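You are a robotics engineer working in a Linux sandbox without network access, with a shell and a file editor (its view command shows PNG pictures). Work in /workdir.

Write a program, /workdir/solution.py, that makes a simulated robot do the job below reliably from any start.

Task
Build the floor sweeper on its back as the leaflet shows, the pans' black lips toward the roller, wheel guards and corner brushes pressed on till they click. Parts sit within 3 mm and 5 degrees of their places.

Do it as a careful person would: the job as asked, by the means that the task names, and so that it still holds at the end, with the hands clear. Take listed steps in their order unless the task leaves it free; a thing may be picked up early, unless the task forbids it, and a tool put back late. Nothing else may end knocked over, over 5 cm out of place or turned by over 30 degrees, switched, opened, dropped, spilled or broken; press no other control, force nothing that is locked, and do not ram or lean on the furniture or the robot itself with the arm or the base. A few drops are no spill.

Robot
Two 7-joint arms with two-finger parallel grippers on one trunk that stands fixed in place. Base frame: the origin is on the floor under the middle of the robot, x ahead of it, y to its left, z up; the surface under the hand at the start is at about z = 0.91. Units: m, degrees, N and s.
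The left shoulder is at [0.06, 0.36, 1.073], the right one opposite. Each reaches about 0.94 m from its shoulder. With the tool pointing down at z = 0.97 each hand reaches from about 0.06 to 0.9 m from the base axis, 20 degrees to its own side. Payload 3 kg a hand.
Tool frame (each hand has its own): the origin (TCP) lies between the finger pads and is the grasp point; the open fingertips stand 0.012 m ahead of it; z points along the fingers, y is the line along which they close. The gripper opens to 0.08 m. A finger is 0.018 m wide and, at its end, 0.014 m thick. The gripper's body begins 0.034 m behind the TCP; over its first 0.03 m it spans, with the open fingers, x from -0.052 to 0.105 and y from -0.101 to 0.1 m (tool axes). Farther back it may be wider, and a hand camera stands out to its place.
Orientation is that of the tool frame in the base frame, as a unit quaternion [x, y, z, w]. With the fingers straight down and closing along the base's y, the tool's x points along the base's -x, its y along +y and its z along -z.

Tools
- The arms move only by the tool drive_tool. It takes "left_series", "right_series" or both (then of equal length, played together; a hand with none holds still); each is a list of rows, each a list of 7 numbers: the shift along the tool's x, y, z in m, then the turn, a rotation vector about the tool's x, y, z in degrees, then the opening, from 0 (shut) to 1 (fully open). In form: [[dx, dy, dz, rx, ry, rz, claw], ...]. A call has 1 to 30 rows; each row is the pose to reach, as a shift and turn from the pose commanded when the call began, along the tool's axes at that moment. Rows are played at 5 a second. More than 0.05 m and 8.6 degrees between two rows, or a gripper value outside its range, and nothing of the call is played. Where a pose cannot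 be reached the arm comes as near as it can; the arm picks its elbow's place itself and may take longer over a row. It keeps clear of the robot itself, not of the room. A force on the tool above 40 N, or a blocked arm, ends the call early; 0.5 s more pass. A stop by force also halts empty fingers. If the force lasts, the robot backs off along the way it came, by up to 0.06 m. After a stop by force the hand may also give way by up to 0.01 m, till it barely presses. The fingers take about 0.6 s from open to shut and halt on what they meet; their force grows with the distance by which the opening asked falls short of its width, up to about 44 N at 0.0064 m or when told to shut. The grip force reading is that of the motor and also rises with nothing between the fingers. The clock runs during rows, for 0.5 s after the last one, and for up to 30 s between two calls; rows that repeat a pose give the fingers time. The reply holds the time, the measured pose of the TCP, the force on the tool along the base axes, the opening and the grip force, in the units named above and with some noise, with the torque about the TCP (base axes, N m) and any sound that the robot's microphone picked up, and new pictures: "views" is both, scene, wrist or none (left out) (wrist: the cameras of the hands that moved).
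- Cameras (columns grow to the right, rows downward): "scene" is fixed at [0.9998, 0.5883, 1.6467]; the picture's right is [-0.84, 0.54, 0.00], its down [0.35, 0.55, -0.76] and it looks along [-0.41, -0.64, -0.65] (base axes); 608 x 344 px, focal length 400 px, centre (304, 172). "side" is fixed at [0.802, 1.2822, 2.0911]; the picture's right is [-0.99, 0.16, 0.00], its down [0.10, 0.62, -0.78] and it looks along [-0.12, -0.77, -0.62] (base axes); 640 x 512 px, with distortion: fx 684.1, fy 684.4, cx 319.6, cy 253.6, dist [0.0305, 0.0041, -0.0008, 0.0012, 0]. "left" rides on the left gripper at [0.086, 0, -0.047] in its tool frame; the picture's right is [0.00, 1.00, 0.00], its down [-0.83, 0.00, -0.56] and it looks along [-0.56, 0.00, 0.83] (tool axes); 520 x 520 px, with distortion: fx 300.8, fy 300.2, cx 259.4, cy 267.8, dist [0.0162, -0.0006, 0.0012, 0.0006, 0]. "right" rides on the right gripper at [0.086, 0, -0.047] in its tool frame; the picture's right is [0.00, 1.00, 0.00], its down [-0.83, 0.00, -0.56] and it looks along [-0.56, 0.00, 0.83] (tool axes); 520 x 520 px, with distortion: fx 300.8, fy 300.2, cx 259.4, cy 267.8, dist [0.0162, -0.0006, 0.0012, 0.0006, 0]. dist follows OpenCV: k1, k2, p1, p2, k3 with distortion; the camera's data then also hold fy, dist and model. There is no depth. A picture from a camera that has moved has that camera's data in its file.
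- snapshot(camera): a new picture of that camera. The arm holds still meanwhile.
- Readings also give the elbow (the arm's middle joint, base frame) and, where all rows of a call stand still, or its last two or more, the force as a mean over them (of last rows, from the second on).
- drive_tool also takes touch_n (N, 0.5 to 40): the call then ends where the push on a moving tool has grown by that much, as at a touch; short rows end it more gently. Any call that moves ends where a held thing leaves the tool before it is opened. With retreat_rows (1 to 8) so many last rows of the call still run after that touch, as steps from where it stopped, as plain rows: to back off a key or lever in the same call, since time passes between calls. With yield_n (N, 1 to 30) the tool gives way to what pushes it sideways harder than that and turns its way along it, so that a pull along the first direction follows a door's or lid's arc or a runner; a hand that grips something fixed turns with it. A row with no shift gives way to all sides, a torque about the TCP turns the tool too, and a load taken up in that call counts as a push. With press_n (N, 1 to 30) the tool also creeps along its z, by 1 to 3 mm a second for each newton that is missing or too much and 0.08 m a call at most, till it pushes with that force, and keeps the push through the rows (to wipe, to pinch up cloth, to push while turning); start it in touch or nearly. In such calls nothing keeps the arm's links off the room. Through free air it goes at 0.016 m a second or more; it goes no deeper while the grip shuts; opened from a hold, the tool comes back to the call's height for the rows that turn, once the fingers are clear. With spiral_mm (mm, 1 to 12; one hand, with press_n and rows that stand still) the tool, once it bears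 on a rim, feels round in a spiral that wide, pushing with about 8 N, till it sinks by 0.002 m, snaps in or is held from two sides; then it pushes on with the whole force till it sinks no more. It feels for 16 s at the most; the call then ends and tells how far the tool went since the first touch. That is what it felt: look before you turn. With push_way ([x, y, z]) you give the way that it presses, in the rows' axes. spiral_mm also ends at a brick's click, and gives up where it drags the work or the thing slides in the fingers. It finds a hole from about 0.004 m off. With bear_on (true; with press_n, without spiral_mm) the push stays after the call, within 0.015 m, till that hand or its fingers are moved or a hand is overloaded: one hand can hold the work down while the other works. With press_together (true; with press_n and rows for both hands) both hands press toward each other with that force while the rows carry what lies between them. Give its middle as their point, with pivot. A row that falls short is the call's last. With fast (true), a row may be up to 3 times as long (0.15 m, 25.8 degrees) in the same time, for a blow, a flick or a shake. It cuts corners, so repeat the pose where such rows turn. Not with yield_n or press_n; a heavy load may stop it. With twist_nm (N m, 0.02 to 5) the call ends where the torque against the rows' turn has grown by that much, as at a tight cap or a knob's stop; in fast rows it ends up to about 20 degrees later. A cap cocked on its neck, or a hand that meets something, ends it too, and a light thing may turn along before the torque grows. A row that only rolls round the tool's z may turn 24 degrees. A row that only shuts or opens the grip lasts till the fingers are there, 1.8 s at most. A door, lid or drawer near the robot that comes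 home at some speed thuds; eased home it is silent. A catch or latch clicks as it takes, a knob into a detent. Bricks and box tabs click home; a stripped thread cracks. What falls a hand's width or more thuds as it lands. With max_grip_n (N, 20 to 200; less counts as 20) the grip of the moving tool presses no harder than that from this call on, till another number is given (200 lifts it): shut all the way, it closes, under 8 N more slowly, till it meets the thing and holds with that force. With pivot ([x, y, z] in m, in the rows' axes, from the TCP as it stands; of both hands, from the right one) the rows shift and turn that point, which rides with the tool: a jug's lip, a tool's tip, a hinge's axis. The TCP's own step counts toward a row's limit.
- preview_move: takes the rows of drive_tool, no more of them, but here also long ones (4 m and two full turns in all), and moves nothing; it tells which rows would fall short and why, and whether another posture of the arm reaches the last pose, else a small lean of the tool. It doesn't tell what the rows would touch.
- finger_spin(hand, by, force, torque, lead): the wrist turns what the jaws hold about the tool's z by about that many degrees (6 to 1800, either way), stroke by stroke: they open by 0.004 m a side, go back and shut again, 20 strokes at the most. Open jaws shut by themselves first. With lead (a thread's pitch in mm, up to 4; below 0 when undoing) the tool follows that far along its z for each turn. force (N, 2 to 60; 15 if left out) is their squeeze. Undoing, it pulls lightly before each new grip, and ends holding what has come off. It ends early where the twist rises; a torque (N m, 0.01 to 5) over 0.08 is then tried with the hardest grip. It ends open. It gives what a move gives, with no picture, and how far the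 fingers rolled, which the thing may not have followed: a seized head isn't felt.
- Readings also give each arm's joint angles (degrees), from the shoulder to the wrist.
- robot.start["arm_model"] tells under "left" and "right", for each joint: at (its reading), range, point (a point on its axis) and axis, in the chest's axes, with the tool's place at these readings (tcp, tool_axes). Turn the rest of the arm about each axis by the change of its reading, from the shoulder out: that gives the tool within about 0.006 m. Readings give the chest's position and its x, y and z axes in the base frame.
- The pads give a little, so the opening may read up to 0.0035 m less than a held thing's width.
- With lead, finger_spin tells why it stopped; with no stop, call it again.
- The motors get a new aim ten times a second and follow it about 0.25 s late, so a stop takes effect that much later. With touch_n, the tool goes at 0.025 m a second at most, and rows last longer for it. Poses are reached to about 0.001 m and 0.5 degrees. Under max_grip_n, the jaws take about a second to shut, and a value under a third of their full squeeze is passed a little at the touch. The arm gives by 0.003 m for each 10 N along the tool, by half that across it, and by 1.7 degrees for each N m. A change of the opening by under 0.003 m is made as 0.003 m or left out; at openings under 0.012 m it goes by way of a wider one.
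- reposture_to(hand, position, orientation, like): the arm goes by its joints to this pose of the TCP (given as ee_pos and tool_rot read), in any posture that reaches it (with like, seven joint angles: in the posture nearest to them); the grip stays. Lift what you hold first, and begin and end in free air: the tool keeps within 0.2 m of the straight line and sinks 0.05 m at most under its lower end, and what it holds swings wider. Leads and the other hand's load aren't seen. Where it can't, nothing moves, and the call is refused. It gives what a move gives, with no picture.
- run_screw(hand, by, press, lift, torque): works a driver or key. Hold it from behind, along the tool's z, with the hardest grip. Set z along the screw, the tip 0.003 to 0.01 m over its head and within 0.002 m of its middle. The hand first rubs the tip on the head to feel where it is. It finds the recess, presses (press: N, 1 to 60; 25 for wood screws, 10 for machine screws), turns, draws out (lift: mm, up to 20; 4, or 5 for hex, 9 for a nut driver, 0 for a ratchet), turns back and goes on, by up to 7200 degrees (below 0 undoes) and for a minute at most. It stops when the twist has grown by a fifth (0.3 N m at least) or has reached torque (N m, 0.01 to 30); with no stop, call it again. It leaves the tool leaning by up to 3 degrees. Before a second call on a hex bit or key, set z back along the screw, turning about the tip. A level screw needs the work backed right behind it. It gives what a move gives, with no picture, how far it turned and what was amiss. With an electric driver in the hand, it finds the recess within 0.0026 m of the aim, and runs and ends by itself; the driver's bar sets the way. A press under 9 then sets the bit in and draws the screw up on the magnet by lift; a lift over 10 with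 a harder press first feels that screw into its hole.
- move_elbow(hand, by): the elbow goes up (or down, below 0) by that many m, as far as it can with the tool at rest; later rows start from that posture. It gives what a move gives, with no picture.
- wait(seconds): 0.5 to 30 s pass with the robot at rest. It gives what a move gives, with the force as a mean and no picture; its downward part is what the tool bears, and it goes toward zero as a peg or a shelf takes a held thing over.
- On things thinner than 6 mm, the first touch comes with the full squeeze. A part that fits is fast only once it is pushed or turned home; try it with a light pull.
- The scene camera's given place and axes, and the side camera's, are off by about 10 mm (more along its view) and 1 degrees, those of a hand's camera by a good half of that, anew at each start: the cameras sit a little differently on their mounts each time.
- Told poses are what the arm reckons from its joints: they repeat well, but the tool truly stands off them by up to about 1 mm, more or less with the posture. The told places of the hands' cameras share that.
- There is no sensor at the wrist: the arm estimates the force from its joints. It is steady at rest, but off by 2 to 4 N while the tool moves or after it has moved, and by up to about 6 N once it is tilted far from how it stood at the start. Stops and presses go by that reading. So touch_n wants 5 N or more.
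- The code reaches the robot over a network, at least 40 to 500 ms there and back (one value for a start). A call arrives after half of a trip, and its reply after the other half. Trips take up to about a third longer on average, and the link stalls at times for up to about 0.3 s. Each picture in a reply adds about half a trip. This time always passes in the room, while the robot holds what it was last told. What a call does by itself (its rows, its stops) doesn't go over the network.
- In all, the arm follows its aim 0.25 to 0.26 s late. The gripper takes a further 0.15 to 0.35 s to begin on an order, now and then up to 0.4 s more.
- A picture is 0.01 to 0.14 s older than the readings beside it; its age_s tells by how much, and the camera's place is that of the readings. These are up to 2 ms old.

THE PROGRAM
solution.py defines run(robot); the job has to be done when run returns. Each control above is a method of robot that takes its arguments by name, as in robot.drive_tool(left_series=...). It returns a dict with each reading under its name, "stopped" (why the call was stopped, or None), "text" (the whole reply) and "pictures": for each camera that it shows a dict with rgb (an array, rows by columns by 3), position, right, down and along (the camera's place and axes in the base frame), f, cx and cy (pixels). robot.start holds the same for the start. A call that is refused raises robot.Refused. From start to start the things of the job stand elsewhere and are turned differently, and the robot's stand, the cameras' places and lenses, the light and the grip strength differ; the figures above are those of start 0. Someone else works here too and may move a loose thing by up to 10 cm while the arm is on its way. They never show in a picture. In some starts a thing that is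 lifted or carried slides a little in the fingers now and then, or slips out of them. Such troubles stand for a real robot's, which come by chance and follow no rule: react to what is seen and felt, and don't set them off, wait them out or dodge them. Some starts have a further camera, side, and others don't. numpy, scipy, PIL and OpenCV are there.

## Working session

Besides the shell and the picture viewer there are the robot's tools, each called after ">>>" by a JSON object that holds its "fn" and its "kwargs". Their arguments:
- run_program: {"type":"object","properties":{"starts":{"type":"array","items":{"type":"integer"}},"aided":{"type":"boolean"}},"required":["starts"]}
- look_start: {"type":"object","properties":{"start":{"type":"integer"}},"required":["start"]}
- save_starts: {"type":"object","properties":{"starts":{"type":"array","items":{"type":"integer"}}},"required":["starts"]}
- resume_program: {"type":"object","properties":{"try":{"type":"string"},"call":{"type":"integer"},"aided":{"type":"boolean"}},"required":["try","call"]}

Start 0 reads:
clock: 0.0
left_ee_pos: [0.584, 0.1088, 1.2419]
left_tool_rot: [0.0, 1.0, 0.0, 0.0]
left_contact_force: [0.0, 0.0, 0.0]
left_torque: [0.0, 0.0, 0.0]
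left_width: 0.08
left_grip_force: 0.0
left_joint angles: [20.9, 4.3, 5.0, 88.0, -0.4, 87.7, 25.9]
left_elbow: [0.156, 0.3161, 1.3819]
right_ee_pos: [0.5572, -0.3812, 1.1548]
right_tool_rot: [0.0, 1.0, 0.0, 0.0]
right_contact_force: [0.0, 0.0, 0.0]
right_torque: [0.0, 0.0, 0.0]
right_width: 0.08
right_grip_force: 0.0
right_joint angles: [-1.4, -11.4, -1.0, 119.0, -0.2, 72.4, -2.3]
right_elbow: [0.0781, -0.3621, 1.3991]
chest position: [0.0001, -0.0, 1.0729]
chest axes: [[1.0, 0.0, 0.0], [0.0, 1.0, 0.0], [0.0, 0.0, 1.0]]
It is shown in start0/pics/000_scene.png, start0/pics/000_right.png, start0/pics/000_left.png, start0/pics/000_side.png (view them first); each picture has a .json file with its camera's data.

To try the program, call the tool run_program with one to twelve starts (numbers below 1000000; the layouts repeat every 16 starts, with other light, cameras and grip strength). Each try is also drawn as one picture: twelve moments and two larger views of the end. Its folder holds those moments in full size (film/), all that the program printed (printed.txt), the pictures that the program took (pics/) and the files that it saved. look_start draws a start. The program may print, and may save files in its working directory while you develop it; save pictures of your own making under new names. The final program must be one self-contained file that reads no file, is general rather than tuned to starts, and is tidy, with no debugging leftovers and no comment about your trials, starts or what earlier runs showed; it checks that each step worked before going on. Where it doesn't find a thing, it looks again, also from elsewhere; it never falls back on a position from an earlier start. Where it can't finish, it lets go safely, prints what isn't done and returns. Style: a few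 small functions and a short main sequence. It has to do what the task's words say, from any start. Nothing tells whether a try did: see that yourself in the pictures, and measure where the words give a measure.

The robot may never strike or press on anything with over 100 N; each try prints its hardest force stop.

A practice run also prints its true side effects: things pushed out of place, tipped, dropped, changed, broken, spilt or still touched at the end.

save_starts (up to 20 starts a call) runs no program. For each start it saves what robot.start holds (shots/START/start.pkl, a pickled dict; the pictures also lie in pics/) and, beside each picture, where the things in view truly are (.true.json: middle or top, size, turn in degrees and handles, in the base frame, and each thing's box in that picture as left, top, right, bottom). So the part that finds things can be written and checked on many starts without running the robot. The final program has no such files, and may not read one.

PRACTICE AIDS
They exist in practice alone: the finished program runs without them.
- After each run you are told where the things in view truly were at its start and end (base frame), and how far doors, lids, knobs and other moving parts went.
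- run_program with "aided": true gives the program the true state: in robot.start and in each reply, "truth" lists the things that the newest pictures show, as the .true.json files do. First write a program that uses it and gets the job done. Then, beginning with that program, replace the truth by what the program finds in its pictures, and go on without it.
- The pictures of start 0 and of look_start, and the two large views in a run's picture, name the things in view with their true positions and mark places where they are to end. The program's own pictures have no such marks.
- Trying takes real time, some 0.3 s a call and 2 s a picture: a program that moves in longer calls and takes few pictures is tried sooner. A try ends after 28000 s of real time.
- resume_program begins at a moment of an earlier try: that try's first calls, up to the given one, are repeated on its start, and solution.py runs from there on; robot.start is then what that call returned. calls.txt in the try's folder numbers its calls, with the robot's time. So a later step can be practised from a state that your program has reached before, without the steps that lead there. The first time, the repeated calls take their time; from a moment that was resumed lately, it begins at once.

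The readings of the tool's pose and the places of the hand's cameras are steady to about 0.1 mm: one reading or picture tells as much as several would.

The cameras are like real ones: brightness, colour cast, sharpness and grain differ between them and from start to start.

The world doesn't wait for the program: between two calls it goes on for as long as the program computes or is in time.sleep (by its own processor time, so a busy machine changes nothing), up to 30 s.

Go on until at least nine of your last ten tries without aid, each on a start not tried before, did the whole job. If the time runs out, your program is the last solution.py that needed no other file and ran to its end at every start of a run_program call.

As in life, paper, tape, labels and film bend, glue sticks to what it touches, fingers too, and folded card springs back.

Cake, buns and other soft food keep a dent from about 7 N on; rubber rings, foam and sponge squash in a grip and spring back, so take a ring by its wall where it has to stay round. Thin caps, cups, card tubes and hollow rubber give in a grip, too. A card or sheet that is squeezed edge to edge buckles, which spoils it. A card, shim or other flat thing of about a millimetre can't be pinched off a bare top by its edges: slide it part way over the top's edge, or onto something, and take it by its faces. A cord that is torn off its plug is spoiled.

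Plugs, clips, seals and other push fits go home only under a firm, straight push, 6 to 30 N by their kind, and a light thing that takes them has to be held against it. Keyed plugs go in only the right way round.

```bash
cd /workdir; ls -laR . | head -50; cat start0/pics/*.json; nproc; free -g; python3 -c "import cv2, scipy, numpy; print(cv2.__version__, scipy.__version__, numpy.__version__)"
```

```text
.:
total 16
drwxr-xr-x  4 agent agent 4096 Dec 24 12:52 .
drwxr-xr-x 22 root  root  4096 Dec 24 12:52 ..
drwxr-xr-x  2 agent agent 4096 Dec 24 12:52 pics
drwxr-xr-x  3 agent agent 4096 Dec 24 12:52 start0

./pics:
total 8
drwxr-xr-x 2 agent agent 4096 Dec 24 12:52 .
drwxr-xr-x 4 agent agent 4096 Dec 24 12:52 ..

./start0:
total 12
drwxr-xr-x 3 agent agent 4096 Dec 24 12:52 .
drwxr-xr-x 4 agent agent 4096 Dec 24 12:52 ..
drwxr-xr-x 2 agent agent 4096 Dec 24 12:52 pics

./start0/pics:
total 1616
drwxr-xr-x 2 agent agent   4096 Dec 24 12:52 .
drwxr-xr-x 3 agent agent   4096 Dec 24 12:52 ..
-rw-r--r-- 1 agent agent    273 Jan  1  1970 000_left.json
-rw-r--r-- 1 agent agent 422969 Jan  1  1970 000_left.png
-rw-r--r-- 1 agent agent    274 Jan  1  1970 000_right.json
-rw-r--r-- 1 agent agent 407397 Jan  1  1970 000_right.png
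-rw-r--r-- 1 agent agent    198 Jan  1  1970 000_scene.json
-rw-r--r-- 1 agent agent 323229 Jan  1  1970 000_scene.png
-rw-r--r-- 1 agent agent    274 Jan  1  1970 000_side.json
-rw-r--r-- 1 agent agent 470332 Jan  1  1970 000_side.png
{"position": [0.4987, 0.1083, 1.2894], "right": [-0.0019, 1.0, 0.0015], "down": [0.8269, 0.0007, 0.5624], "along": [0.5624, 0.0023, -0.8269], "f": 300.8, "cx": 259.4, "cy": 267.8, "fy": 300.2, "dist": [0.0162, -0.0006, 0.0012, 0.0006, 0], "model": "radial", "age_s": 0.083}{"position": [0.4702, -0.3818, 1.2031], "right": [-0.0018, 1.0, 0.0011], "down": [0.8267, 0.0008, 0.5627], "along": [0.5627, 0.0019, -0.8267], "f": 300.8, "cx": 259.4, "cy": 267.8, "fy": 300.2, "dist": [0.0162, -0.0006, 0.0012, 0.0006, 0], "model": "radial", "age_s": 0.101}{"position": [0.9998, 0.5883, 1.6467], "right": [-0.8422, 0.5392, 0.0], "down": [0.3503, 0.5472, -0.7602], "along": [-0.4099, -0.6402, -0.6497], "f": 400.1, "cx": 304.0, "cy": 172.0, "age_s": 0.078}{"position": [0.802, 1.2822, 2.0911], "right": [-0.9875, 0.1578, 0.0], "down": [0.0985, 0.6167, -0.781], "along": [-0.1232, -0.7712, -0.6245], "f": 684.1, "cx": 319.6, "cy": 253.6, "fy": 684.4, "dist": [0.0305, 0.0041, -0.0008, 0.0012, 0], "model": "radial", "age_s": 0.091}2
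               total        used        free      shared  buff/cache   available
Mem:               3           0           3           0           0           3
Swap:              0           0           0
4.12.0 1.16.1 2.3.5
```

View /workdir/start0/pics/000_scene.png

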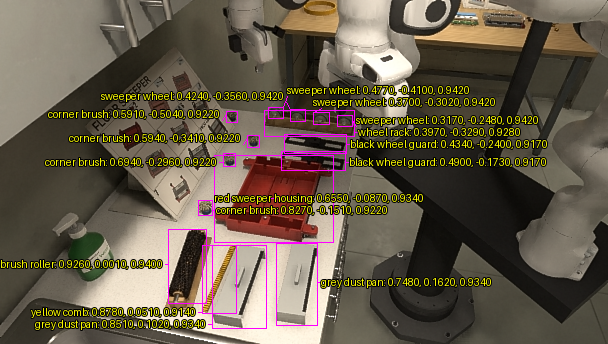

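View /workdir/start0/pics/000_right.png

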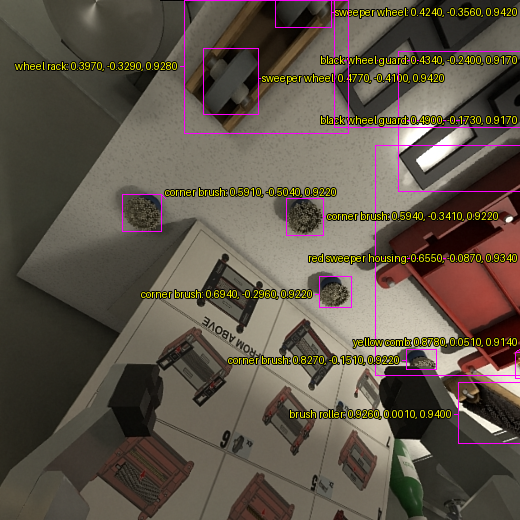

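View /workdir/start0/pics/000_left.png

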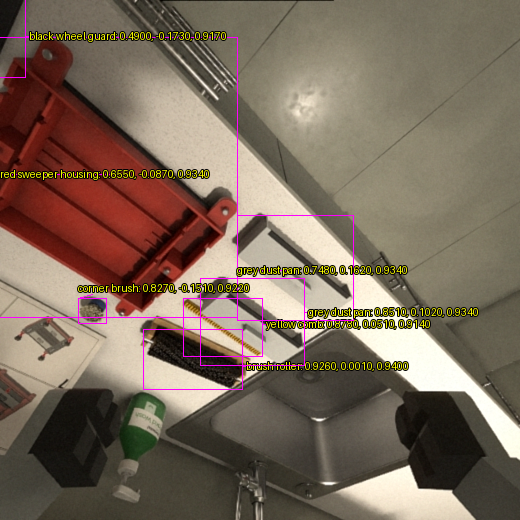

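View /workdir/start0/pics/000_side.png

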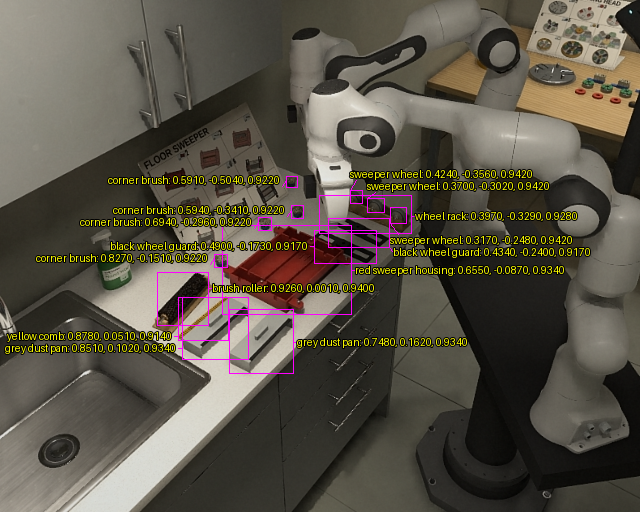

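>>> {"fn": "save_starts", "kwargs": {"starts": [0,1,2,3,4,5,6,7,8,9,10,11,12,13,14,15]}}

```text
shots/0: start.pkl, pics/000_scene.true.json, pics/000_right.true.json, pics/000_left.true.json, pics/000_side.true.json
shots/1: start.pkl, pics/000_scene.true.json, pics/000_right.true.json, pics/000_left.true.json, pics/000_side.true.json
shots/2: start.pkl, pics/000_scene.true.json, pics/000_right.true.json, pics/000_left.true.json, pics/000_side.true.json
shots/3: start.pkl, pics/000_scene.true.json, pics/000_right.true.json, pics/000_left.true.json, pics/000_side.true.json
shots/4: start.pkl, pics/000_scene.true.json, pics/000_right.true.json, pics/000_left.true.json, pics/000_side.true.json
shots/5: start.pkl, pics/000_scene.true.json, pics/000_right.true.json, pics/000_left.true.json, pics/000_side.true.json
shots/6: start.pkl, pics/000_scene.true.json, pics/000_right.true.json, pics/000_left.true.json, pics/000_side.true.json
shots/7: start.pkl, pics/000_scene.true.json, pics/000_right.true.json, pics/000_left.true.json, pics/000_side.true.json
shots/8: start.pkl, pics/000_scene.true.json, pics/000_right.true.json, pics/000_left.true.json, pics/000_side.true.json
shots/9: start.pkl, pics/000_scene.true.json, pics/000_right.true.json, pics/000_left.true.json, pics/000_side.true.json
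shots/10: start.pkl, pics/000_scene.true.json, pics/000_right.true.json, pics/000_left.true.json, pics/000_side.true.json
shots/11: start.pkl, pics/000_scene.true.json, pics/000_right.true.json, pics/000_left.true.json, pics/000_side.true.json
shots/12: start.pkl, pics/000_scene.true.json, pics/000_right.true.json, pics/000_left.true.json, pics/000_side.true.json
shots/13: start.pkl, pics/000_scene.true.json, pics/000_right.true.json, pics/000_left.true.json, pics/000_side.true.json
shots/14: start.pkl, pics/000_scene.true.json, pics/000_right.true.json, pics/000_left.true.json, pics/000_side.true.json
shots/15: start.pkl, pics/000_scene.true.json, pics/000_right.true.json, pics/000_left.true.json, pics/000_side.true.json
```

```bash
cd /workdir; ls -R shots/0; cat shots/0/pics/000_scene.true.json; python3 -c "
import pickle
s=pickle.load(open('shots/0/start.pkl','rb'))
for k,v in s.items():
    if k=='pictures':
        for c,p in v.items(): print(c,{a:(b.shape if hasattr(b,'shape') else b) for a,b in p.items()})
    else: print(k,':',v)
"
```

```text
shots/0:
pics
start.pkl

shots/0/pics:
000_left.json
000_left.png
000_left.true.json
000_right.json
000_right.png
000_right.true.json
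000_scene.json
000_scene.png
000_scene.true.json
000_side.json
000_side.png
000_side.true.json
{"time_s": 0.0, "things": [{"name": "red sweeper housing", "centre": [0.655, -0.087, 0.934], "size": [0.25, 0.254, 0.049], "yaw": -135.0, "tilt": 0, "foot_top_z": [0.91, 0.959], "box": [214, 155, 333, 242]}, {"name": "yellow comb", "centre": [0.878, 0.051, 0.914], "size": [0.17, 0.012, 0.009], "yaw": -135.0, "tilt": 0, "foot_top_z": [0.91, 0.919], "box": [202, 245, 236, 313]}, {"name": "brush roller", "centre": [0.926, 0.001, 0.94], "size": [0.189, 0.042, 0.042], "yaw": -125.0, "tilt": 11, "foot_top_z": [0.916, 0.964], "box": [168, 229, 206, 303]}, {"name": "grey dust pan", "centre": [0.748, 0.162, 0.934], "size": [0.17, 0.057, 0.048], "yaw": -132.0, "tilt": 0, "foot_top_z": [0.91, 0.958], "box": [276, 243, 317, 325]}, {"name": "grey dust pan", "centre": [0.851, 0.102, 0.934], "size": [0.17, 0.057, 0.048], "yaw": -134.0, "tilt": 0, "foot_top_z": [0.91, 0.958], "box": [212, 245, 266, 328]}, {"name": "sweeper wheel", "centre": [0.317, -0.248, 0.942], "size": [0.038, 0.048, 0.048], "yaw": -135.0, "tilt": 11, "foot_top_z": [0.914, 0.97], "box": [337, 115, 352, 126]}, {"name": "sweeper wheel", "centre": [0.37, -0.302, 0.942], "size": [0.038, 0.048, 0.048], "yaw": -135.0, "tilt": 11, "foot_top_z": [0.914, 0.97], "box": [313, 112, 329, 124]}, {"name": "sweeper wheel", "centre": [0.424, -0.356, 0.942], "size": [0.038, 0.048, 0.048], "yaw": -135.0, "tilt": 11, "foot_top_z": [0.914, 0.97], "box": [290, 109, 305, 121]}, {"name": "sweeper wheel", "centre": [0.477, -0.41, 0.942], "size": [0.038, 0.048, 0.048], "yaw": -135.0, "tilt": 11, "foot_top_z": [0.914, 0.97], "box": [268, 107, 283, 118]}, {"name": "black wheel guard", "centre": [0.49, -0.173, 0.917], "size": [0.047, 0.184, 0.014], "yaw":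 -136.0, "tilt": 0, "foot_top_z": [0.91, 0.924], "box": [281, 151, 345, 170]}, {"name": "black wheel guard", "centre": [0.434, -0.24, 0.917], "size": [0.047, 0.184, 0.014], "yaw": -139.0, "tilt": 0, "foot_top_z": [0.91, 0.924], "box": [284, 134, 346, 153]}, {"name": "corner brush", "centre": [0.827, -0.151, 0.922], "size": [0.036, 0.036, 0.024], "yaw": 18.0, "tilt": 0, "foot_top_z": [0.91, 0.934], "box": [198, 200, 212, 215]}, {"name": "corner brush", "centre": [0.694, -0.296, 0.922], "size": [0.036, 0.036, 0.024], "yaw": 76.0, "tilt": 0, "foot_top_z": [0.91, 0.934], "box": [223, 153, 235, 166]}, {"name": "corner brush", "centre": [0.594, -0.341, 0.922], "size": [0.036, 0.036, 0.024], "yaw": 177.0, "tilt": 0, "foot_top_z": [0.91, 0.934], "box": [247, 135, 259, 147]}, {"name": "corner brush", "centre": [0.591, -0.504, 0.922], "size": [0.036, 0.036, 0.024], "yaw": 22.0, "tilt": 0, "foot_top_z": [0.91, 0.934], "box": [226, 111, 237, 122]}, {"name": "wheel rack", "centre": [0.397, -0.329, 0.928], "size": [0.052, 0.29, 0.036], "yaw": -135.0, "tilt": 0, "foot_top_z": [0.91, 0.946], "box": [264, 110, 354, 136]}]}stopped : None
text : clock: 0.0
left_ee_pos: [0.584, 0.1088, 1.2419]
left_tool_rot: [0.0, 1.0, 0.0, 0.0]
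left_contact_force: [0.0, 0.0, 0.0]
left_torque: [0.0, 0.0, 0.0]
left_width: 0.08
left_grip_force: 0.0
left_joint angles: [20.9, 4.3, 5.0, 88.0, -0.4, 87.7, 25.9]
left_elbow: [0.156, 0.3161, 1.3819]
right_ee_pos: [0.5572, -0.3812, 1.1548]
right_tool_rot: [0.0, 1.0, 0.0, 0.0]
right_contact_force: [0.0, 0.0, 0.0]
right_torque: [0.0, 0.0, 0.0]
right_width: 0.08
right_grip_force: 0.0
right_joint angles: [-1.4, -11.4, -1.0, 119.0, -0.2, 72.4, -2.3]
right_elbow: [0.0781, -0.3621, 1.3991]
chest position: [0.0001, -0.0, 1.0729]
chest axes: [[1.0, 0.0, 0.0], [0.0, 1.0, 0.0], [0.0, 0.0, 1.0]]
clock : 0.0
left_ee_pos : [0.584, 0.1088, 1.2419]
left_tool_rot : [0.0, 1.0, 0.0, 0.0]
left_contact_force : [0.0, 0.0, 0.0]
left_torque : [0.0, 0.0, 0.0]
left_width : 0.08
left_grip_force : 0.0
left_joint angles : [20.9, 4.3, 5.0, 88.0, -0.4, 87.7, 25.9]
left_elbow : [0.156, 0.3161, 1.3819]
right_ee_pos : [0.5572, -0.3812, 1.1548]
right_tool_rot : [0.0, 1.0, 0.0, 0.0]
right_contact_force : [0.0, 0.0, 0.0]
right_torque : [0.0, 0.0, 0.0]
right_width : 0.08
right_grip_force : 0.0
right_joint angles : [-1.4, -11.4, -1.0, 119.0, -0.2, 72.4, -2.3]
right_elbow : [0.0781, -0.3621, 1.3991]
chest position : [0.0001, -0.0, 1.0729]
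chest axes : [[1.0, 0.0, 0.0], [0.0, 1.0, 0.0], [0.0, 0.0, 1.0]]
scene {'position': (3,), 'right': (3,), 'down': (3,), 'along': (3,), 'f': 400.1, 'cx': 304.0, 'cy': 172.0, 'age_s': 0.078, 'rgb': (344, 608, 3)}
right {'position': (3,), 'right': (3,), 'down': (3,), 'along': (3,), 'f': 300.8, 'cx': 259.4, 'cy': 267.8, 'fy': 300.2, 'dist': (5,), 'model': 'radial', 'age_s': 0.101, 'rgb': (520, 520, 3)}
left {'position': (3,), 'right': (3,), 'down': (3,), 'along': (3,), 'f': 300.8, 'cx': 259.4, 'cy': 267.8, 'fy': 300.2, 'dist': (5,), 'model': 'radial', 'age_s': 0.083, 'rgb': (520, 520, 3)}
side {'position': (3,), 'right': (3,), 'down': (3,), 'along': (3,), 'f': 684.1, 'cx': 319.6, 'cy': 253.6, 'fy': 684.4, 'dist': (5,), 'model': 'radial', 'age_s': 0.091, 'rgb': (512, 640, 3)}
arm_model : {'left': {'at': [20.89, 4.3, 4.95, 88.04, -0.38, 87.67, 25.87], 'range': [[-164.0, 164.0], [-99.0, 99.0], [-164.0, 164.0], [6.0, 174.0], [-164.0, 164.0], [-33.0, 179.0], [-209.0, 119.0]], 'point': [[0.06, 0.36, 0.0], [0.06, 0.36, 0.0], [0.0821, 0.3516, 0.3151], [0.1562, 0.3157, 0.3089], [0.5047, 0.1475, 0.3758], [0.5047, 0.1475, 0.3758], [0.584, 0.1091, 0.2688]], 'axis': [[0.0, 0.0, -1.0], [0.3565, 0.9343, 0.0], [-0.0701, 0.0267, -0.9972], [0.4356, 0.9001, -0.0065], [-0.8993, 0.4355, 0.0405], [0.4359, 0.9, 0.0002], [-0.0003, -0.0001, 1.0]], 'slides': [False, False, False, False, False, False, False], 'tcp': [0.584, 0.1091, 0.1688], 'tool_axes': [[-1.0, -0.0006, -0.0003], [-0.0006, 1.0, 0.0001], [0.0003, 0.0001, -1.0]]}, 'right': {'at': [-1.38, -11.38, -0.99, 118.95, -0.21, 72.41, -2.32], 'range': [[-164.0, 164.0], [-99.0, 99.0], [-164.0, 164.0], [6.0, 174.0], [-164.0, 164.0], [-33.0, 179.0], [-209.0, 119.0]], 'point': [[0.06, -0.36, 0.0], [0.06, -0.36, 0.0], [-0.0023, -0.3585, 0.3098], [0.0785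, -0.3619, 0.3261], [0.4691, -0.3778, 0.2888], [0.4691, -0.3778, 0.2888], [0.5571, -0.3813, 0.1818]], 'axis': [[0.0, 0.0, 1.0], [0.0241, 0.9997, 0.0], [-0.1973, 0.0048, 0.9803], [0.041, 0.9992, 0.0034], [0.9526, -0.0381, -0.3019], [0.0399, 0.9992, -0.0001], [0.0003, -0.0001, -1.0]], 'slides': [False, False, False, False, False, False, False], 'tcp': [0.5571, -0.3813, 0.0818], 'tool_axes': [[-1.0, -0.0007, -0.0003], [-0.0007, 1.0, -0.0001], [0.0003, -0.0001, -1.0]]}}
```

```bash
cd /workdir; cat > mont.py <<'E'
import sys, cv2, numpy as np
def mont(files, out, cols=4, scale=1.0, labels=None):
    ims=[cv2.imread(f) if isinstance(f,str) else f for f in files]
    ims=[cv2.resize(i,None,fx=scale,fy=scale,interpolation=cv2.INTER_AREA if scale<1 else cv2.INTER_CUBIC) for i in ims]
    h=max(i.shape[0] for i in ims); w=max(i.shape[1] for i in ims)
    rows=(len(ims)+cols-1)//cols
    M=np.zeros((rows*h,cols*w,3),np.uint8)
    for k,i in enumerate(ims):
        if labels: cv2.putText(i,str(labels[k]),(5,18),0,0.6,(0,255,255),2)
        M[(k//cols)*h:(k//cols)*h+i.shape[0],(k%cols)*w:(k%cols)*w+i.shape[1]]=i
    cv2.imwrite(out,M)
if __name__=='__main__':
    mont(sys.argv[4:],sys.argv[1],int(sys.argv[2]),float(sys.argv[3]),[f.split('/')[-1] for f in sys.argv[4:]])
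E
mkdir -p v; python3 -c "
from mont import *
mont([f'shots/{i}/pics/000_scene.png' for i in range(9)],'v/a.png',3,1.0,list(range(9)))
mont([f'shots/{i}/pics/000_scene.png' for i in range(9,16)],'v/b.png',3,1.0,list(range(9,16)))
"
python3 - <<'E'
import json,pickle
for i in range(16):
    s=pickle.load(open(f'/workdir/shots/{i}/start.pkl','rb'))
    th={}
    for c in s['pictures']:
        for t in json.load(open(f'/workdir/shots/{i}/pics/000_{c}.true.json'))['things']:
            th[(t['name'],tuple(t['centre']))]=t
    print(i,list(s['pictures']),s['left_ee_pos'],s['right_ee_pos'],s['chest position'])
    print('   ',' | '.join(f"{t['name'].split()[-1]} {t['centre'][0]:.3f},{t['centre'][1]:.3f},{t['centre'][2]:.3f} y{t['yaw']:.0f} t{t['tilt']}" for t in th.values()))
E
```

```text
0 ['scene', 'right', 'left', 'side'] [0.584, 0.1088, 1.2419] [0.5572, -0.3812, 1.1548] [0.0001, -0.0, 1.0729]
    housing 0.655,-0.087,0.934 y-135 t0 | comb 0.878,0.051,0.914 y-135 t0 | roller 0.926,0.001,0.940 y-125 t11 | pan 0.748,0.162,0.934 y-132 t0 | pan 0.851,0.102,0.934 y-134 t0 | wheel 0.317,-0.248,0.942 y-135 t11 | wheel 0.370,-0.302,0.942 y-135 t11 | wheel 0.424,-0.356,0.942 y-135 t11 | wheel 0.477,-0.410,0.942 y-135 t11 | guard 0.490,-0.173,0.917 y-136 t0 | guard 0.434,-0.240,0.917 y-139 t0 | brush 0.827,-0.151,0.922 y18 t0 | brush 0.694,-0.296,0.922 y76 t0 | brush 0.594,-0.341,0.922 y177 t0 | brush 0.591,-0.504,0.922 y22 t0 | rack 0.397,-0.329,0.928 y-135 t0
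1 ['scene', 'right', 'left', 'side'] [0.5656, 0.2093, 1.2088] [0.5838, -0.2492, 1.2522] [-0.0001, 0.0, 1.0731]
    housing 0.637,0.072,0.934 y-133 t0 | comb 0.860,0.204,0.914 y-121 t0 | roller 0.954,0.109,0.940 y-113 t11 | pan 0.755,0.331,0.934 y-135 t0 | pan 0.808,0.270,0.934 y41 t0 | wheel 0.343,-0.122,0.942 y-134 t11 | wheel 0.398,-0.174,0.942 y-134 t11 | wheel 0.453,-0.227,0.942 y-134 t11 | wheel 0.508,-0.279,0.942 y-134 t11 | guard 0.508,-0.044,0.917 y-133 t0 | guard 0.445,-0.086,0.917 y-132 t0 | brush 0.635,-0.189,0.922 y-176 t0 | brush 0.582,-0.157,0.922 y50 t0 | brush 0.749,-0.057,0.922 y-71 t0 | brush 0.543,-0.212,0.922 y22 t0 | leaflet 0.817,-0.216,1.043 y-135 t0
2 ['scene', 'right', 'left', 'side'] [0.4747, 0.0989, 1.2471] [0.5479, -0.3072, 1.2064] [0.0001, -0.0001, 1.073]
    housing 0.662,0.002,0.934 y-134 t0 | comb 0.766,-0.135,0.914 y-141 t0 | roller 0.909,0.099,0.940 y-115 t11 | pan 0.756,0.235,0.934 y-129 t0 | pan 0.827,0.173,0.934 y-135 t0 | wheel 0.352,-0.198,0.942 y-135 t11 | wheel 0.406,-0.251,0.942 y-135 t11 | wheel 0.460,-0.305,0.942 y-135 t11 | wheel 0.514,-0.359,0.942 y-135 t11 | guard 0.520,-0.121,0.917 y-125 t0 | guard 0.437,-0.166,0.917 y-142 t0 | brush 0.614,-0.265,0.922 y114 t0 | brush 0.657,-0.429,0.922 y7 t0 | brush 0.677,-0.227,0.922 y136 t0 | brush 0.554,-0.294,0.922 y160 t0 | rack 0.433,-0.279,0.928 y-135 t0
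3 ['scene', 'right', 'left', 'side'] [0.4905, 0.1889, 1.1819] [0.5299, -0.2506, 1.2621] [-0.0, 0.0001, 1.073]
    housing 0.634,0.001,0.934 y-137 t0 | comb 0.877,0.141,0.914 y-137 t0 | roller 0.922,0.023,0.940 y-139 t11 | pan 0.761,0.238,0.934 y-127 t0 | pan 0.808,0.160,0.934 y-136 t0 | wheel 0.340,-0.175,0.942 y-136 t11 | wheel 0.393,-0.230,0.942 y-136 t11 | wheel 0.446,-0.285,0.942 y-136 t11 | wheel 0.498,-0.340,0.942 y-136 t11 | guard 0.495,-0.102,0.917 y-134 t0 | guard 0.446,-0.161,0.917 y-129 t0 | brush 0.548,-0.257,0.922 y162 t0 | brush 0.808,-0.108,0.922 y-144 t0 | brush 0.645,-0.239,0.922 y-27 t0 | brush 0.572,-0.432,0.922 y-59 t0 | rack 0.420,-0.258,0.928 y-136 t0
4 ['scene', 'right', 'left', 'side'] [0.4656, 0.5002, 1.2472] [0.4839, 0.0314, 1.2494] [0.0001, -0.0001, 1.0729]
    housing 0.454,0.468,0.934 y-92 t0 | comb 0.576,0.715,0.914 y-92 t0 | roller 0.645,0.667,0.940 y-94 t11 | pan 0.353,0.706,0.934 y-84 t0 | pan 0.459,0.721,0.934 y-72 t0 | wheel 0.385,0.129,0.942 y-92 t11 | wheel 0.461,0.127,0.942 y-92 t11 | wheel 0.537,0.124,0.942 y-92 t11 | wheel 0.613,0.122,0.942 y-92 t11 | guard 0.436,0.293,0.917 y-86 t0 | guard 0.415,0.210,0.917 y-86 t0 | brush 0.567,0.240,0.922 y85 t0 | brush 0.633,0.256,0.922 y136 t0 | brush 0.662,0.359,0.922 y171 t0 | brush 0.647,0.495,0.922 y-40 t0 | rack 0.500,0.125,0.928 y-92 t0
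5 ['scene', 'right', 'left', 'side'] [0.5912, 0.2127, 1.1661] [0.4975, -0.3304, 1.2127] [0.0002, -0.0001, 1.073]
    housing 0.581,-0.003,0.934 y-140 t0 | comb 0.906,0.006,0.914 y-126 t0 | roller 0.857,0.073,0.940 y-135 t11 | pan 0.689,0.237,0.934 y-134 t0 | pan 0.805,0.136,0.934 y-131 t0 | wheel 0.271,-0.205,0.942 y-132 t11 | wheel 0.328,-0.256,0.942 y-132 t11 | wheel 0.385,-0.306,0.942 y-132 t11 | wheel 0.441,-0.357,0.942 y-132 t11 | guard 0.429,-0.112,0.917 y-129 t0 | guard 0.354,-0.157,0.917 y-140 t0 | brush 0.526,-0.206,0.922 y43 t0 | brush 0.468,-0.255,0.922 y38 t0 | brush 0.674,-0.163,0.922 y112 t0 | brush 0.565,-0.255,0.922 y53 t0 | leaflet 0.722,-0.325,1.043 y-137 t0
6 ['scene', 'right', 'left', 'side'] [0.5074, 0.2599, 1.1572] [0.6176, -0.287, 1.1789] [0.0001, -0.0001, 1.073]
    housing 0.723,0.059,0.934 y-138 t0 | comb 0.915,0.200,0.914 y-141 t0 | roller 0.966,0.158,0.940 y-132 t11 | pan 0.790,0.347,0.934 y-140 t0 | pan 0.884,0.283,0.934 y-129 t0 | wheel 0.418,-0.097,0.942 y-142 t11 | wheel 0.465,-0.157,0.942 y-142 t11 | wheel 0.511,-0.217,0.942 y-142 t11 | wheel 0.558,-0.277,0.942 y-142 t11 | guard 0.576,-0.044,0.917 y-132 t0 | guard 0.470,-0.037,0.917 y-137 t0 | brush 0.572,0.159,0.922 y-77 t0 | brush 0.590,-0.166,0.922 y40 t0 | brush 0.674,-0.155,0.922 y51 t0 | brush 0.639,-0.213,0.922 y44 t0 | rack 0.488,-0.188,0.928 y-142 t0
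7 ['scene', 'right', 'left', 'side'] [0.4848, 0.302, 1.1699] [0.5134, -0.2189, 1.1718] [0.0001, -0.0001, 1.0731]
    housing 0.615,0.108,0.934 y-133 t0 | comb 0.862,0.230,0.914 y-131 t0 | roller 0.910,0.162,0.940 y-124 t11 | pan 0.720,0.341,0.934 y-133 t0 | pan 0.800,0.282,0.934 y-128 t0 | wheel 0.314,-0.064,0.942 y-135 t11 | wheel 0.367,-0.118,0.942 y-135 t11 | wheel 0.420,-0.172,0.942 y-135 t11 | wheel 0.474,-0.226,0.942 y-135 t11 | guard 0.457,-0.006,0.917 y-135 t0 | guard 0.434,-0.084,0.917 y-135 t0 | brush 0.732,-0.030,0.922 y-69 t0 | brush 0.574,-0.204,0.922 y-147 t0 | brush 0.644,-0.123,0.922 y67 t0 | brush 0.516,-0.315,0.922 y-25 t0 | rack 0.394,-0.146,0.928 y-135 t0
8 ['scene', 'right', 'left', 'side'] [0.5314, 0.2003, 1.1854] [0.5116, -0.2235, 1.1811] [-0.0002, -0.0001, 1.0729]
    housing 0.673,0.056,0.934 y-134 t0 | comb 0.902,0.222,0.914 y-146 t0 | roller 0.929,0.142,0.940 y-138 t11 | pan 0.770,0.303,0.934 y-131 t0 | pan 0.827,0.243,0.934 y-135 t0 | wheel 0.355,-0.110,0.942 y-135 t11 | wheel 0.409,-0.164,0.942 y-135 t11 | wheel 0.463,-0.217,0.942 y-135 t11 | wheel 0.517,-0.271,0.942 y-135 t11 | guard 0.548,-0.073,0.917 y45 t0 | guard 0.473,-0.098,0.917 y-133 t0 | brush 0.596,-0.380,0.922 y24 t0 | brush 0.446,0.023,0.922 y-77 t0 | brush 0.641,-0.167,0.922 y-136 t0 | brush 0.552,-0.208,0.922 y-148 t0 | rack 0.436,-0.191,0.928 y-135 t0
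9 ['scene', 'right', 'left', 'side'] [0.5133, 0.2895, 1.2262] [0.4982, -0.1408, 1.2419] [-0.0, -0.0001, 1.0729]
    housing 0.647,0.134,0.934 y-140 t0 | comb 0.889,0.264,0.914 y-138 t0 | roller 0.931,0.221,0.940 y-136 t11 | pan 0.764,0.357,0.934 y-136 t0 | pan 0.835,0.303,0.934 y-132 t0 | wheel 0.351,-0.047,0.942 y-138 t11 | wheel 0.401,-0.104,0.942 y-138 t11 | wheel 0.452,-0.161,0.942 y-138 t11 | wheel 0.502,-0.217,0.942 y-138 t11 | guard 0.498,0.027,0.917 y-134 t0 | guard 0.458,-0.049,0.917 y-135 t0 | brush 0.589,-0.084,0.922 y-80 t0 | brush 0.553,-0.147,0.922 y-27 t0 | brush 0.730,-0.032,0.922 y45 t0 | brush 0.620,-0.295,0.922 y-44 t0 | rack 0.427,-0.133,0.928 y-138 t0
10 ['scene', 'right', 'left', 'side'] [0.4755, 0.0966, 1.2145] [0.5577, -0.3853, 1.1564] [-0.0, -0.0001, 1.0731]
    housing 0.643,0.002,0.934 y-136 t0 | comb 0.878,0.121,0.914 y-135 t0 | roller 0.937,0.060,0.940 y-118 t11 | pan 0.777,0.241,0.934 y-141 t0 | pan 0.856,0.183,0.934 y-136 t0 | wheel 0.343,-0.184,0.942 y-132 t11 | wheel 0.399,-0.235,0.942 y-132 t11 | wheel 0.456,-0.286,0.942 y-132 t11 | wheel 0.513,-0.336,0.942 y-132 t11 | guard 0.515,-0.128,0.917 y-136 t0 | guard 0.465,-0.176,0.917 y-137 t0 | brush 0.744,-0.161,0.922 y-33 t0 | brush 0.562,-0.281,0.922 y9 t0 | brush 0.615,-0.319,0.922 y-42 t0 | brush 0.566,-0.415,0.922 y-38 t0 | rack 0.428,-0.261,0.928 y-132 t0
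11 ['scene', 'right', 'left', 'side'] [0.5031, 0.2466, 1.1911] [0.6387, -0.2532, 1.2416] [0.0001, -0.0, 1.0729]
    housing 0.613,0.096,0.934 y-131 t0 | comb 0.831,0.239,0.914 y-126 t0 | roller 0.874,0.182,0.940 y-137 t11 | pan 0.750,0.353,0.934 y-135 t0 | pan 0.782,0.281,0.934 y-135 t0 | wheel 0.300,-0.062,0.942 y-134 t11 | wheel 0.355,-0.115,0.942 y-134 t11 | wheel 0.409,-0.168,0.942 y-134 t11 | wheel 0.464,-0.221,0.942 y-134 t11 | guard 0.490,-0.038,0.917 y-134 t0 | guard 0.421,-0.071,0.917 y-133 t0 | brush 0.760,-0.007,0.922 y1 t0 | brush 0.518,-0.166,0.922 y52 t0 | brush 0.716,-0.057,0.922 y26 t0 | brush 0.577,-0.196,0.922 y138 t0 | leaflet 0.801,-0.175,1.043 y-136 t0
12 ['scene', 'right', 'left', 'side'] [0.3807, 0.4066, 1.1875] [0.4831, 0.0446, 1.1562] [0.0001, 0.0002, 1.073]
    housing 0.462,0.454,0.934 y-91 t0 | comb 0.508,0.726,0.914 y-87 t0 | roller 0.651,0.683,0.940 y-93 t11 | pan 0.343,0.695,0.934 y-84 t0 | pan 0.449,0.705,0.934 y92 t0 | wheel 0.379,0.095,0.942 y-87 t11 | wheel 0.455,0.099,0.942 y-87 t11 | wheel 0.531,0.103,0.942 y-87 t11 | wheel 0.606,0.108,0.942 y-87 t11 | guard 0.448,0.283,0.917 y-87 t0 | guard 0.426,0.199,0.917 y-84 t0 | brush 0.647,0.357,0.922 y90 t0 | brush 0.642,0.210,0.922 y132 t0 | brush 0.599,0.271,0.922 y3 t0 | brush 0.653,0.469,0.922 y113 t0 | rack 0.493,0.101,0.928 y-87 t0
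13 ['scene', 'right', 'left', 'side'] [0.6236, 0.2433, 1.1785] [0.4815, -0.2791, 1.156] [0.0002, 0.0001, 1.073]
    housing 0.598,0.036,0.934 y-137 t0 | comb 0.885,0.065,0.914 y49 t0 | roller 0.854,0.132,0.940 y-130 t11 | pan 0.737,0.288,0.934 y-121 t0 | pan 0.805,0.204,0.934 y-132 t0 | wheel 0.310,-0.169,0.942 y-130 t11 | wheel 0.368,-0.219,0.942 y-130 t11 | wheel 0.426,-0.268,0.942 y-130 t11 | wheel 0.484,-0.317,0.942 y-130 t11 | guard 0.465,-0.080,0.917 y-136 t0 | guard 0.408,-0.116,0.917 y-136 t0 | brush 0.552,-0.282,0.922 y-19 t0 | brush 0.512,-0.224,0.922 y-146 t0 | brush 0.601,-0.235,0.922 y-53 t0 | brush 0.665,-0.165,0.922 y-41 t0 | rack 0.397,-0.244,0.928 y-130 t0
14 ['scene', 'right', 'left', 'side'] [0.58, 0.1676, 1.2394] [0.5123, -0.265, 1.2239] [-0.0002, 0.0001, 1.0731]
    housing 0.634,0.023,0.934 y-134 t0 | comb 0.855,0.147,0.914 y-132 t0 | roller 0.913,0.101,0.940 y-130 t11 | pan 0.739,0.255,0.934 y-134 t0 | pan 0.798,0.195,0.934 y-128 t0 | wheel 0.302,-0.164,0.942 y-131 t11 | wheel 0.360,-0.214,0.942 y-131 t11 | wheel 0.418,-0.263,0.942 y-131 t11 | wheel 0.475,-0.313,0.942 y-131 t11 | guard 0.461,-0.064,0.917 y-135 t0 | guard 0.414,-0.130,0.917 y-128 t0 | brush 0.773,-0.090,0.922 y-63 t0 | brush 0.549,-0.242,0.922 y63 t0 | brush 0.687,-0.167,0.922 y-54 t0 | brush 0.581,-0.182,0.922 y64 t0 | rack 0.389,-0.239,0.928 y-131 t0
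15 ['scene', 'right', 'left', 'side'] [0.5889, 0.2695, 1.1543] [0.4782, -0.1892, 1.2529] [0.0001, 0.0001, 1.0729]
    housing 0.641,0.074,0.934 y-132 t0 | comb 0.877,0.192,0.914 y-135 t0 | roller 0.926,0.141,0.940 y-141 t11 | pan 0.761,0.287,0.934 y-138 t0 | pan 0.845,0.246,0.934 y-130 t0 | wheel 0.328,-0.104,0.942 y-133 t11 | wheel 0.384,-0.156,0.942 y-133 t11 | wheel 0.439,-0.208,0.942 y-133 t11 | wheel 0.495,-0.260,0.942 y-133 t11 | guard 0.488,-0.026,0.917 y-140 t0 | guard 0.433,-0.094,0.917 y-140 t0 | brush 0.735,-0.102,0.922 y-110 t0 | brush 0.628,-0.207,0.922 y18 t0 | brush 0.683,-0.145,0.922 y42 t0 | brush 0.552,-0.164,0.922 y37 t0 | rack 0.412,-0.183,0.928 y-133 t0
```

View /workdir/v/a.png

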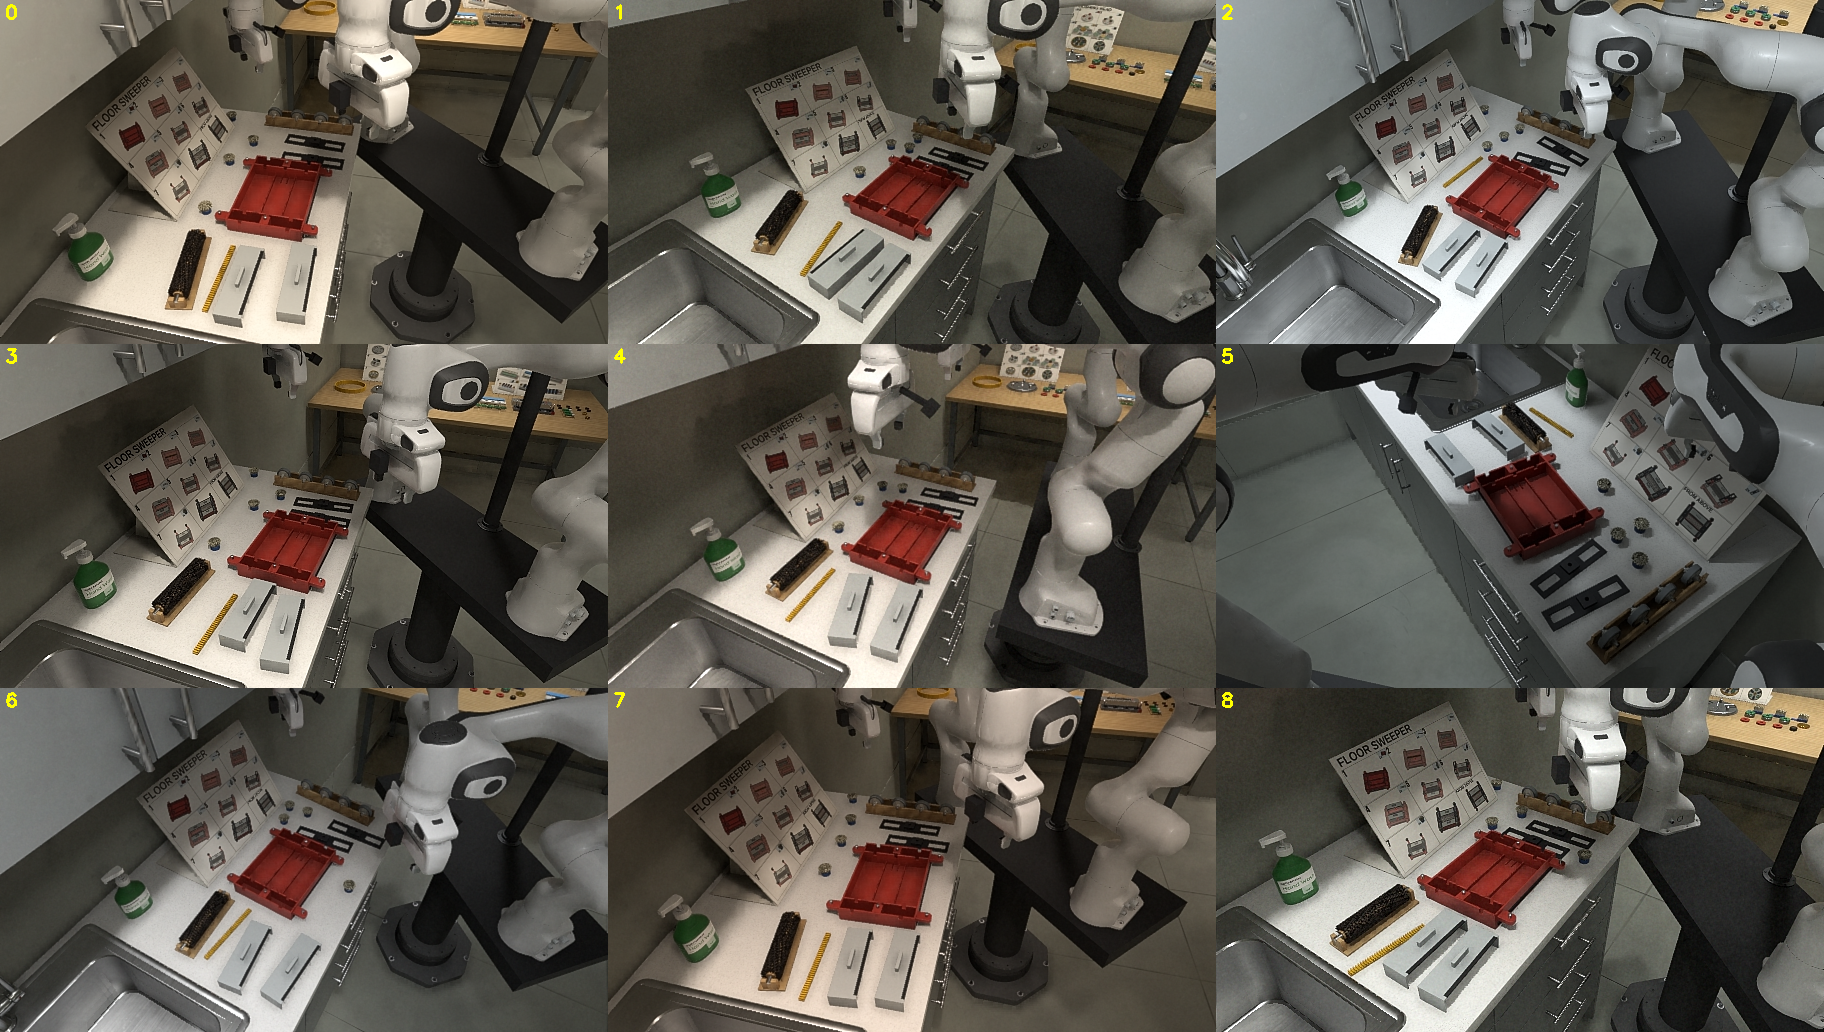

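View /workdir/v/b.png

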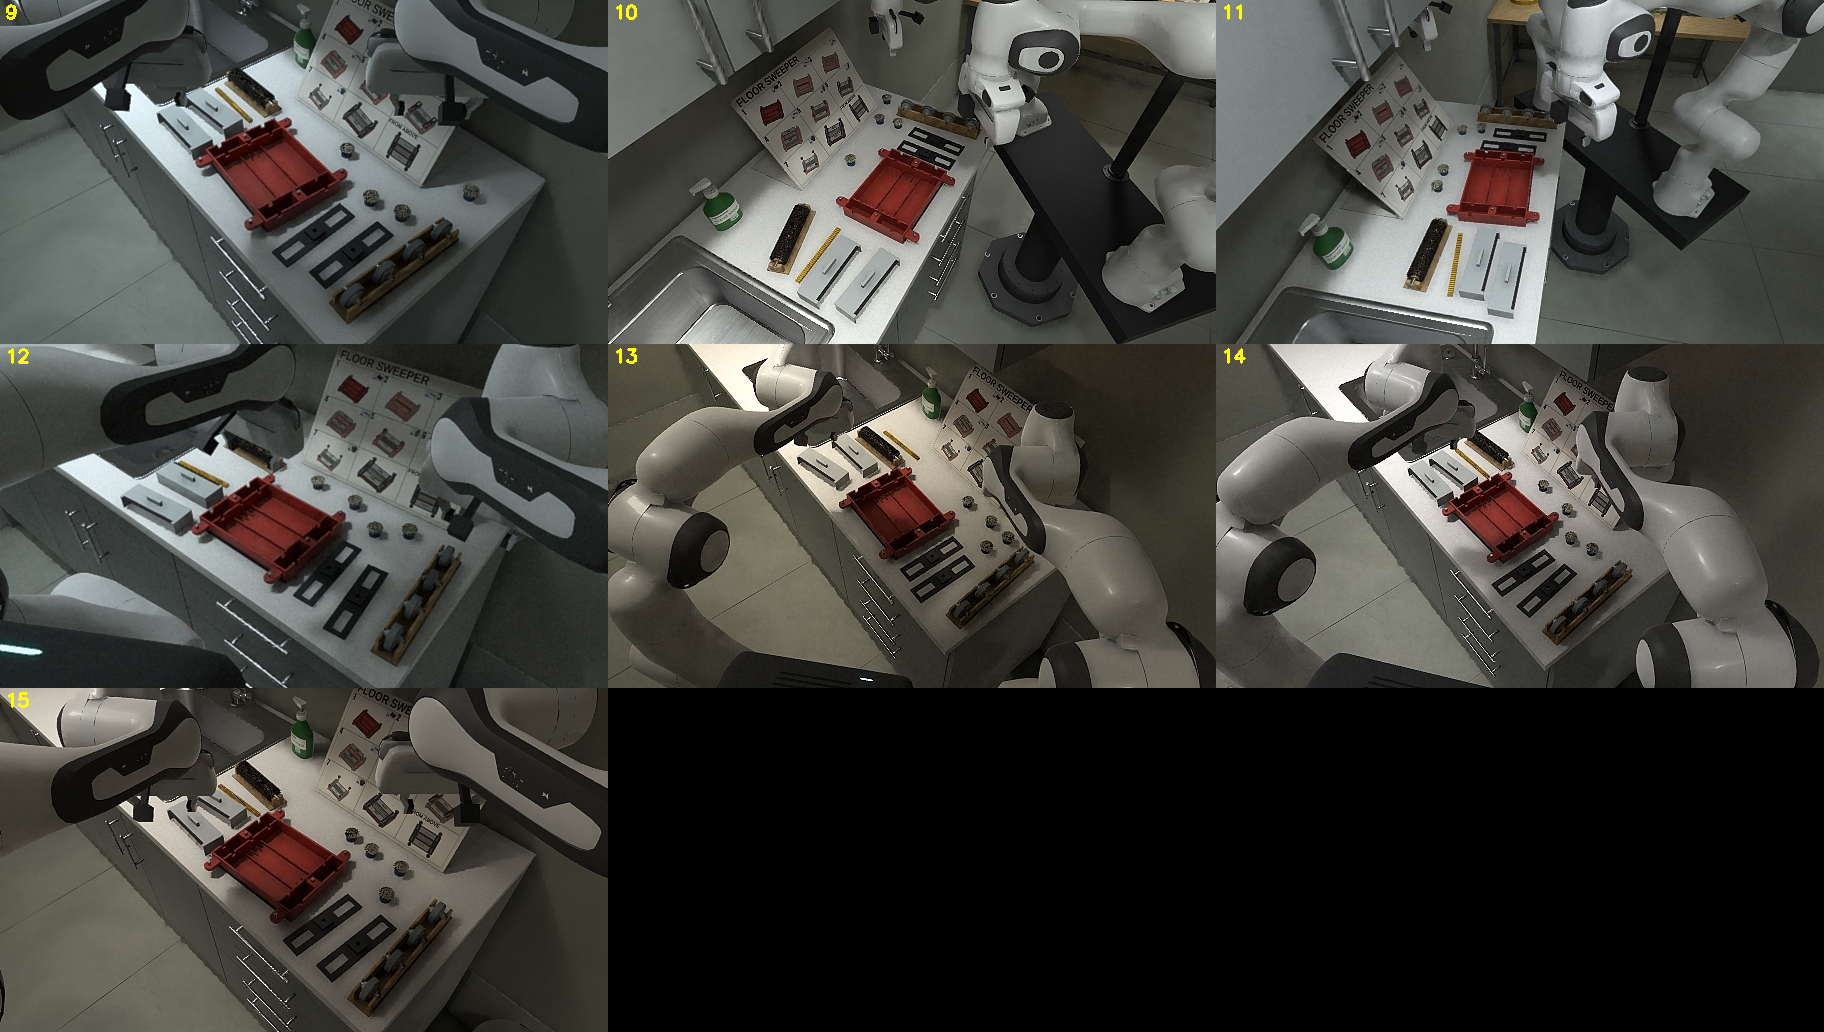

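>>> {"fn": "look_start", "kwargs": {"start": 4}}

```text
clock: 0.0
left_ee_pos: [0.4656, 0.5002, 1.2472]
left_tool_rot: [-0.001, 1.0, 0.0, -0.001]
left_contact_force: [0.0, 0.0, 0.0]
left_torque: [0.0, 0.0, 0.0]
left_width: 0.0801
left_grip_force: 0.0
left_joint angles: [-14.7, -22.9, -3.4, 116.5, -1.3, 86.5, -17.7]
left_elbow: [0.013, 0.3529, 1.3959]
right_ee_pos: [0.4839, 0.0314, 1.2494]
right_tool_rot: [-0.001, 1.0, 0.0, 0.0]
right_contact_force: [0.0, 0.0, 0.0]
right_torque: [0.0, 0.0, 0.0]
right_width: 0.0801
right_grip_force: 0.1
right_joint angles: [37.6, 3.8, 5.3, 87.5, -0.4, 88.7, 42.9]
right_elbow: [0.1371, -0.2912, 1.3831]
chest position: [0.0001, -0.0001, 1.0729]
chest axes: [[1.0, 0.0004, 0.0], [-0.0004, 1.0, 0.0], [0.0, 0.0, 1.0]]
pictures: runs/002_start4/pics/000_scene.png, runs/002_start4/pics/000_right.png, runs/002_start4/pics/000_left.png, runs/002_start4/pics/000_side.png
```

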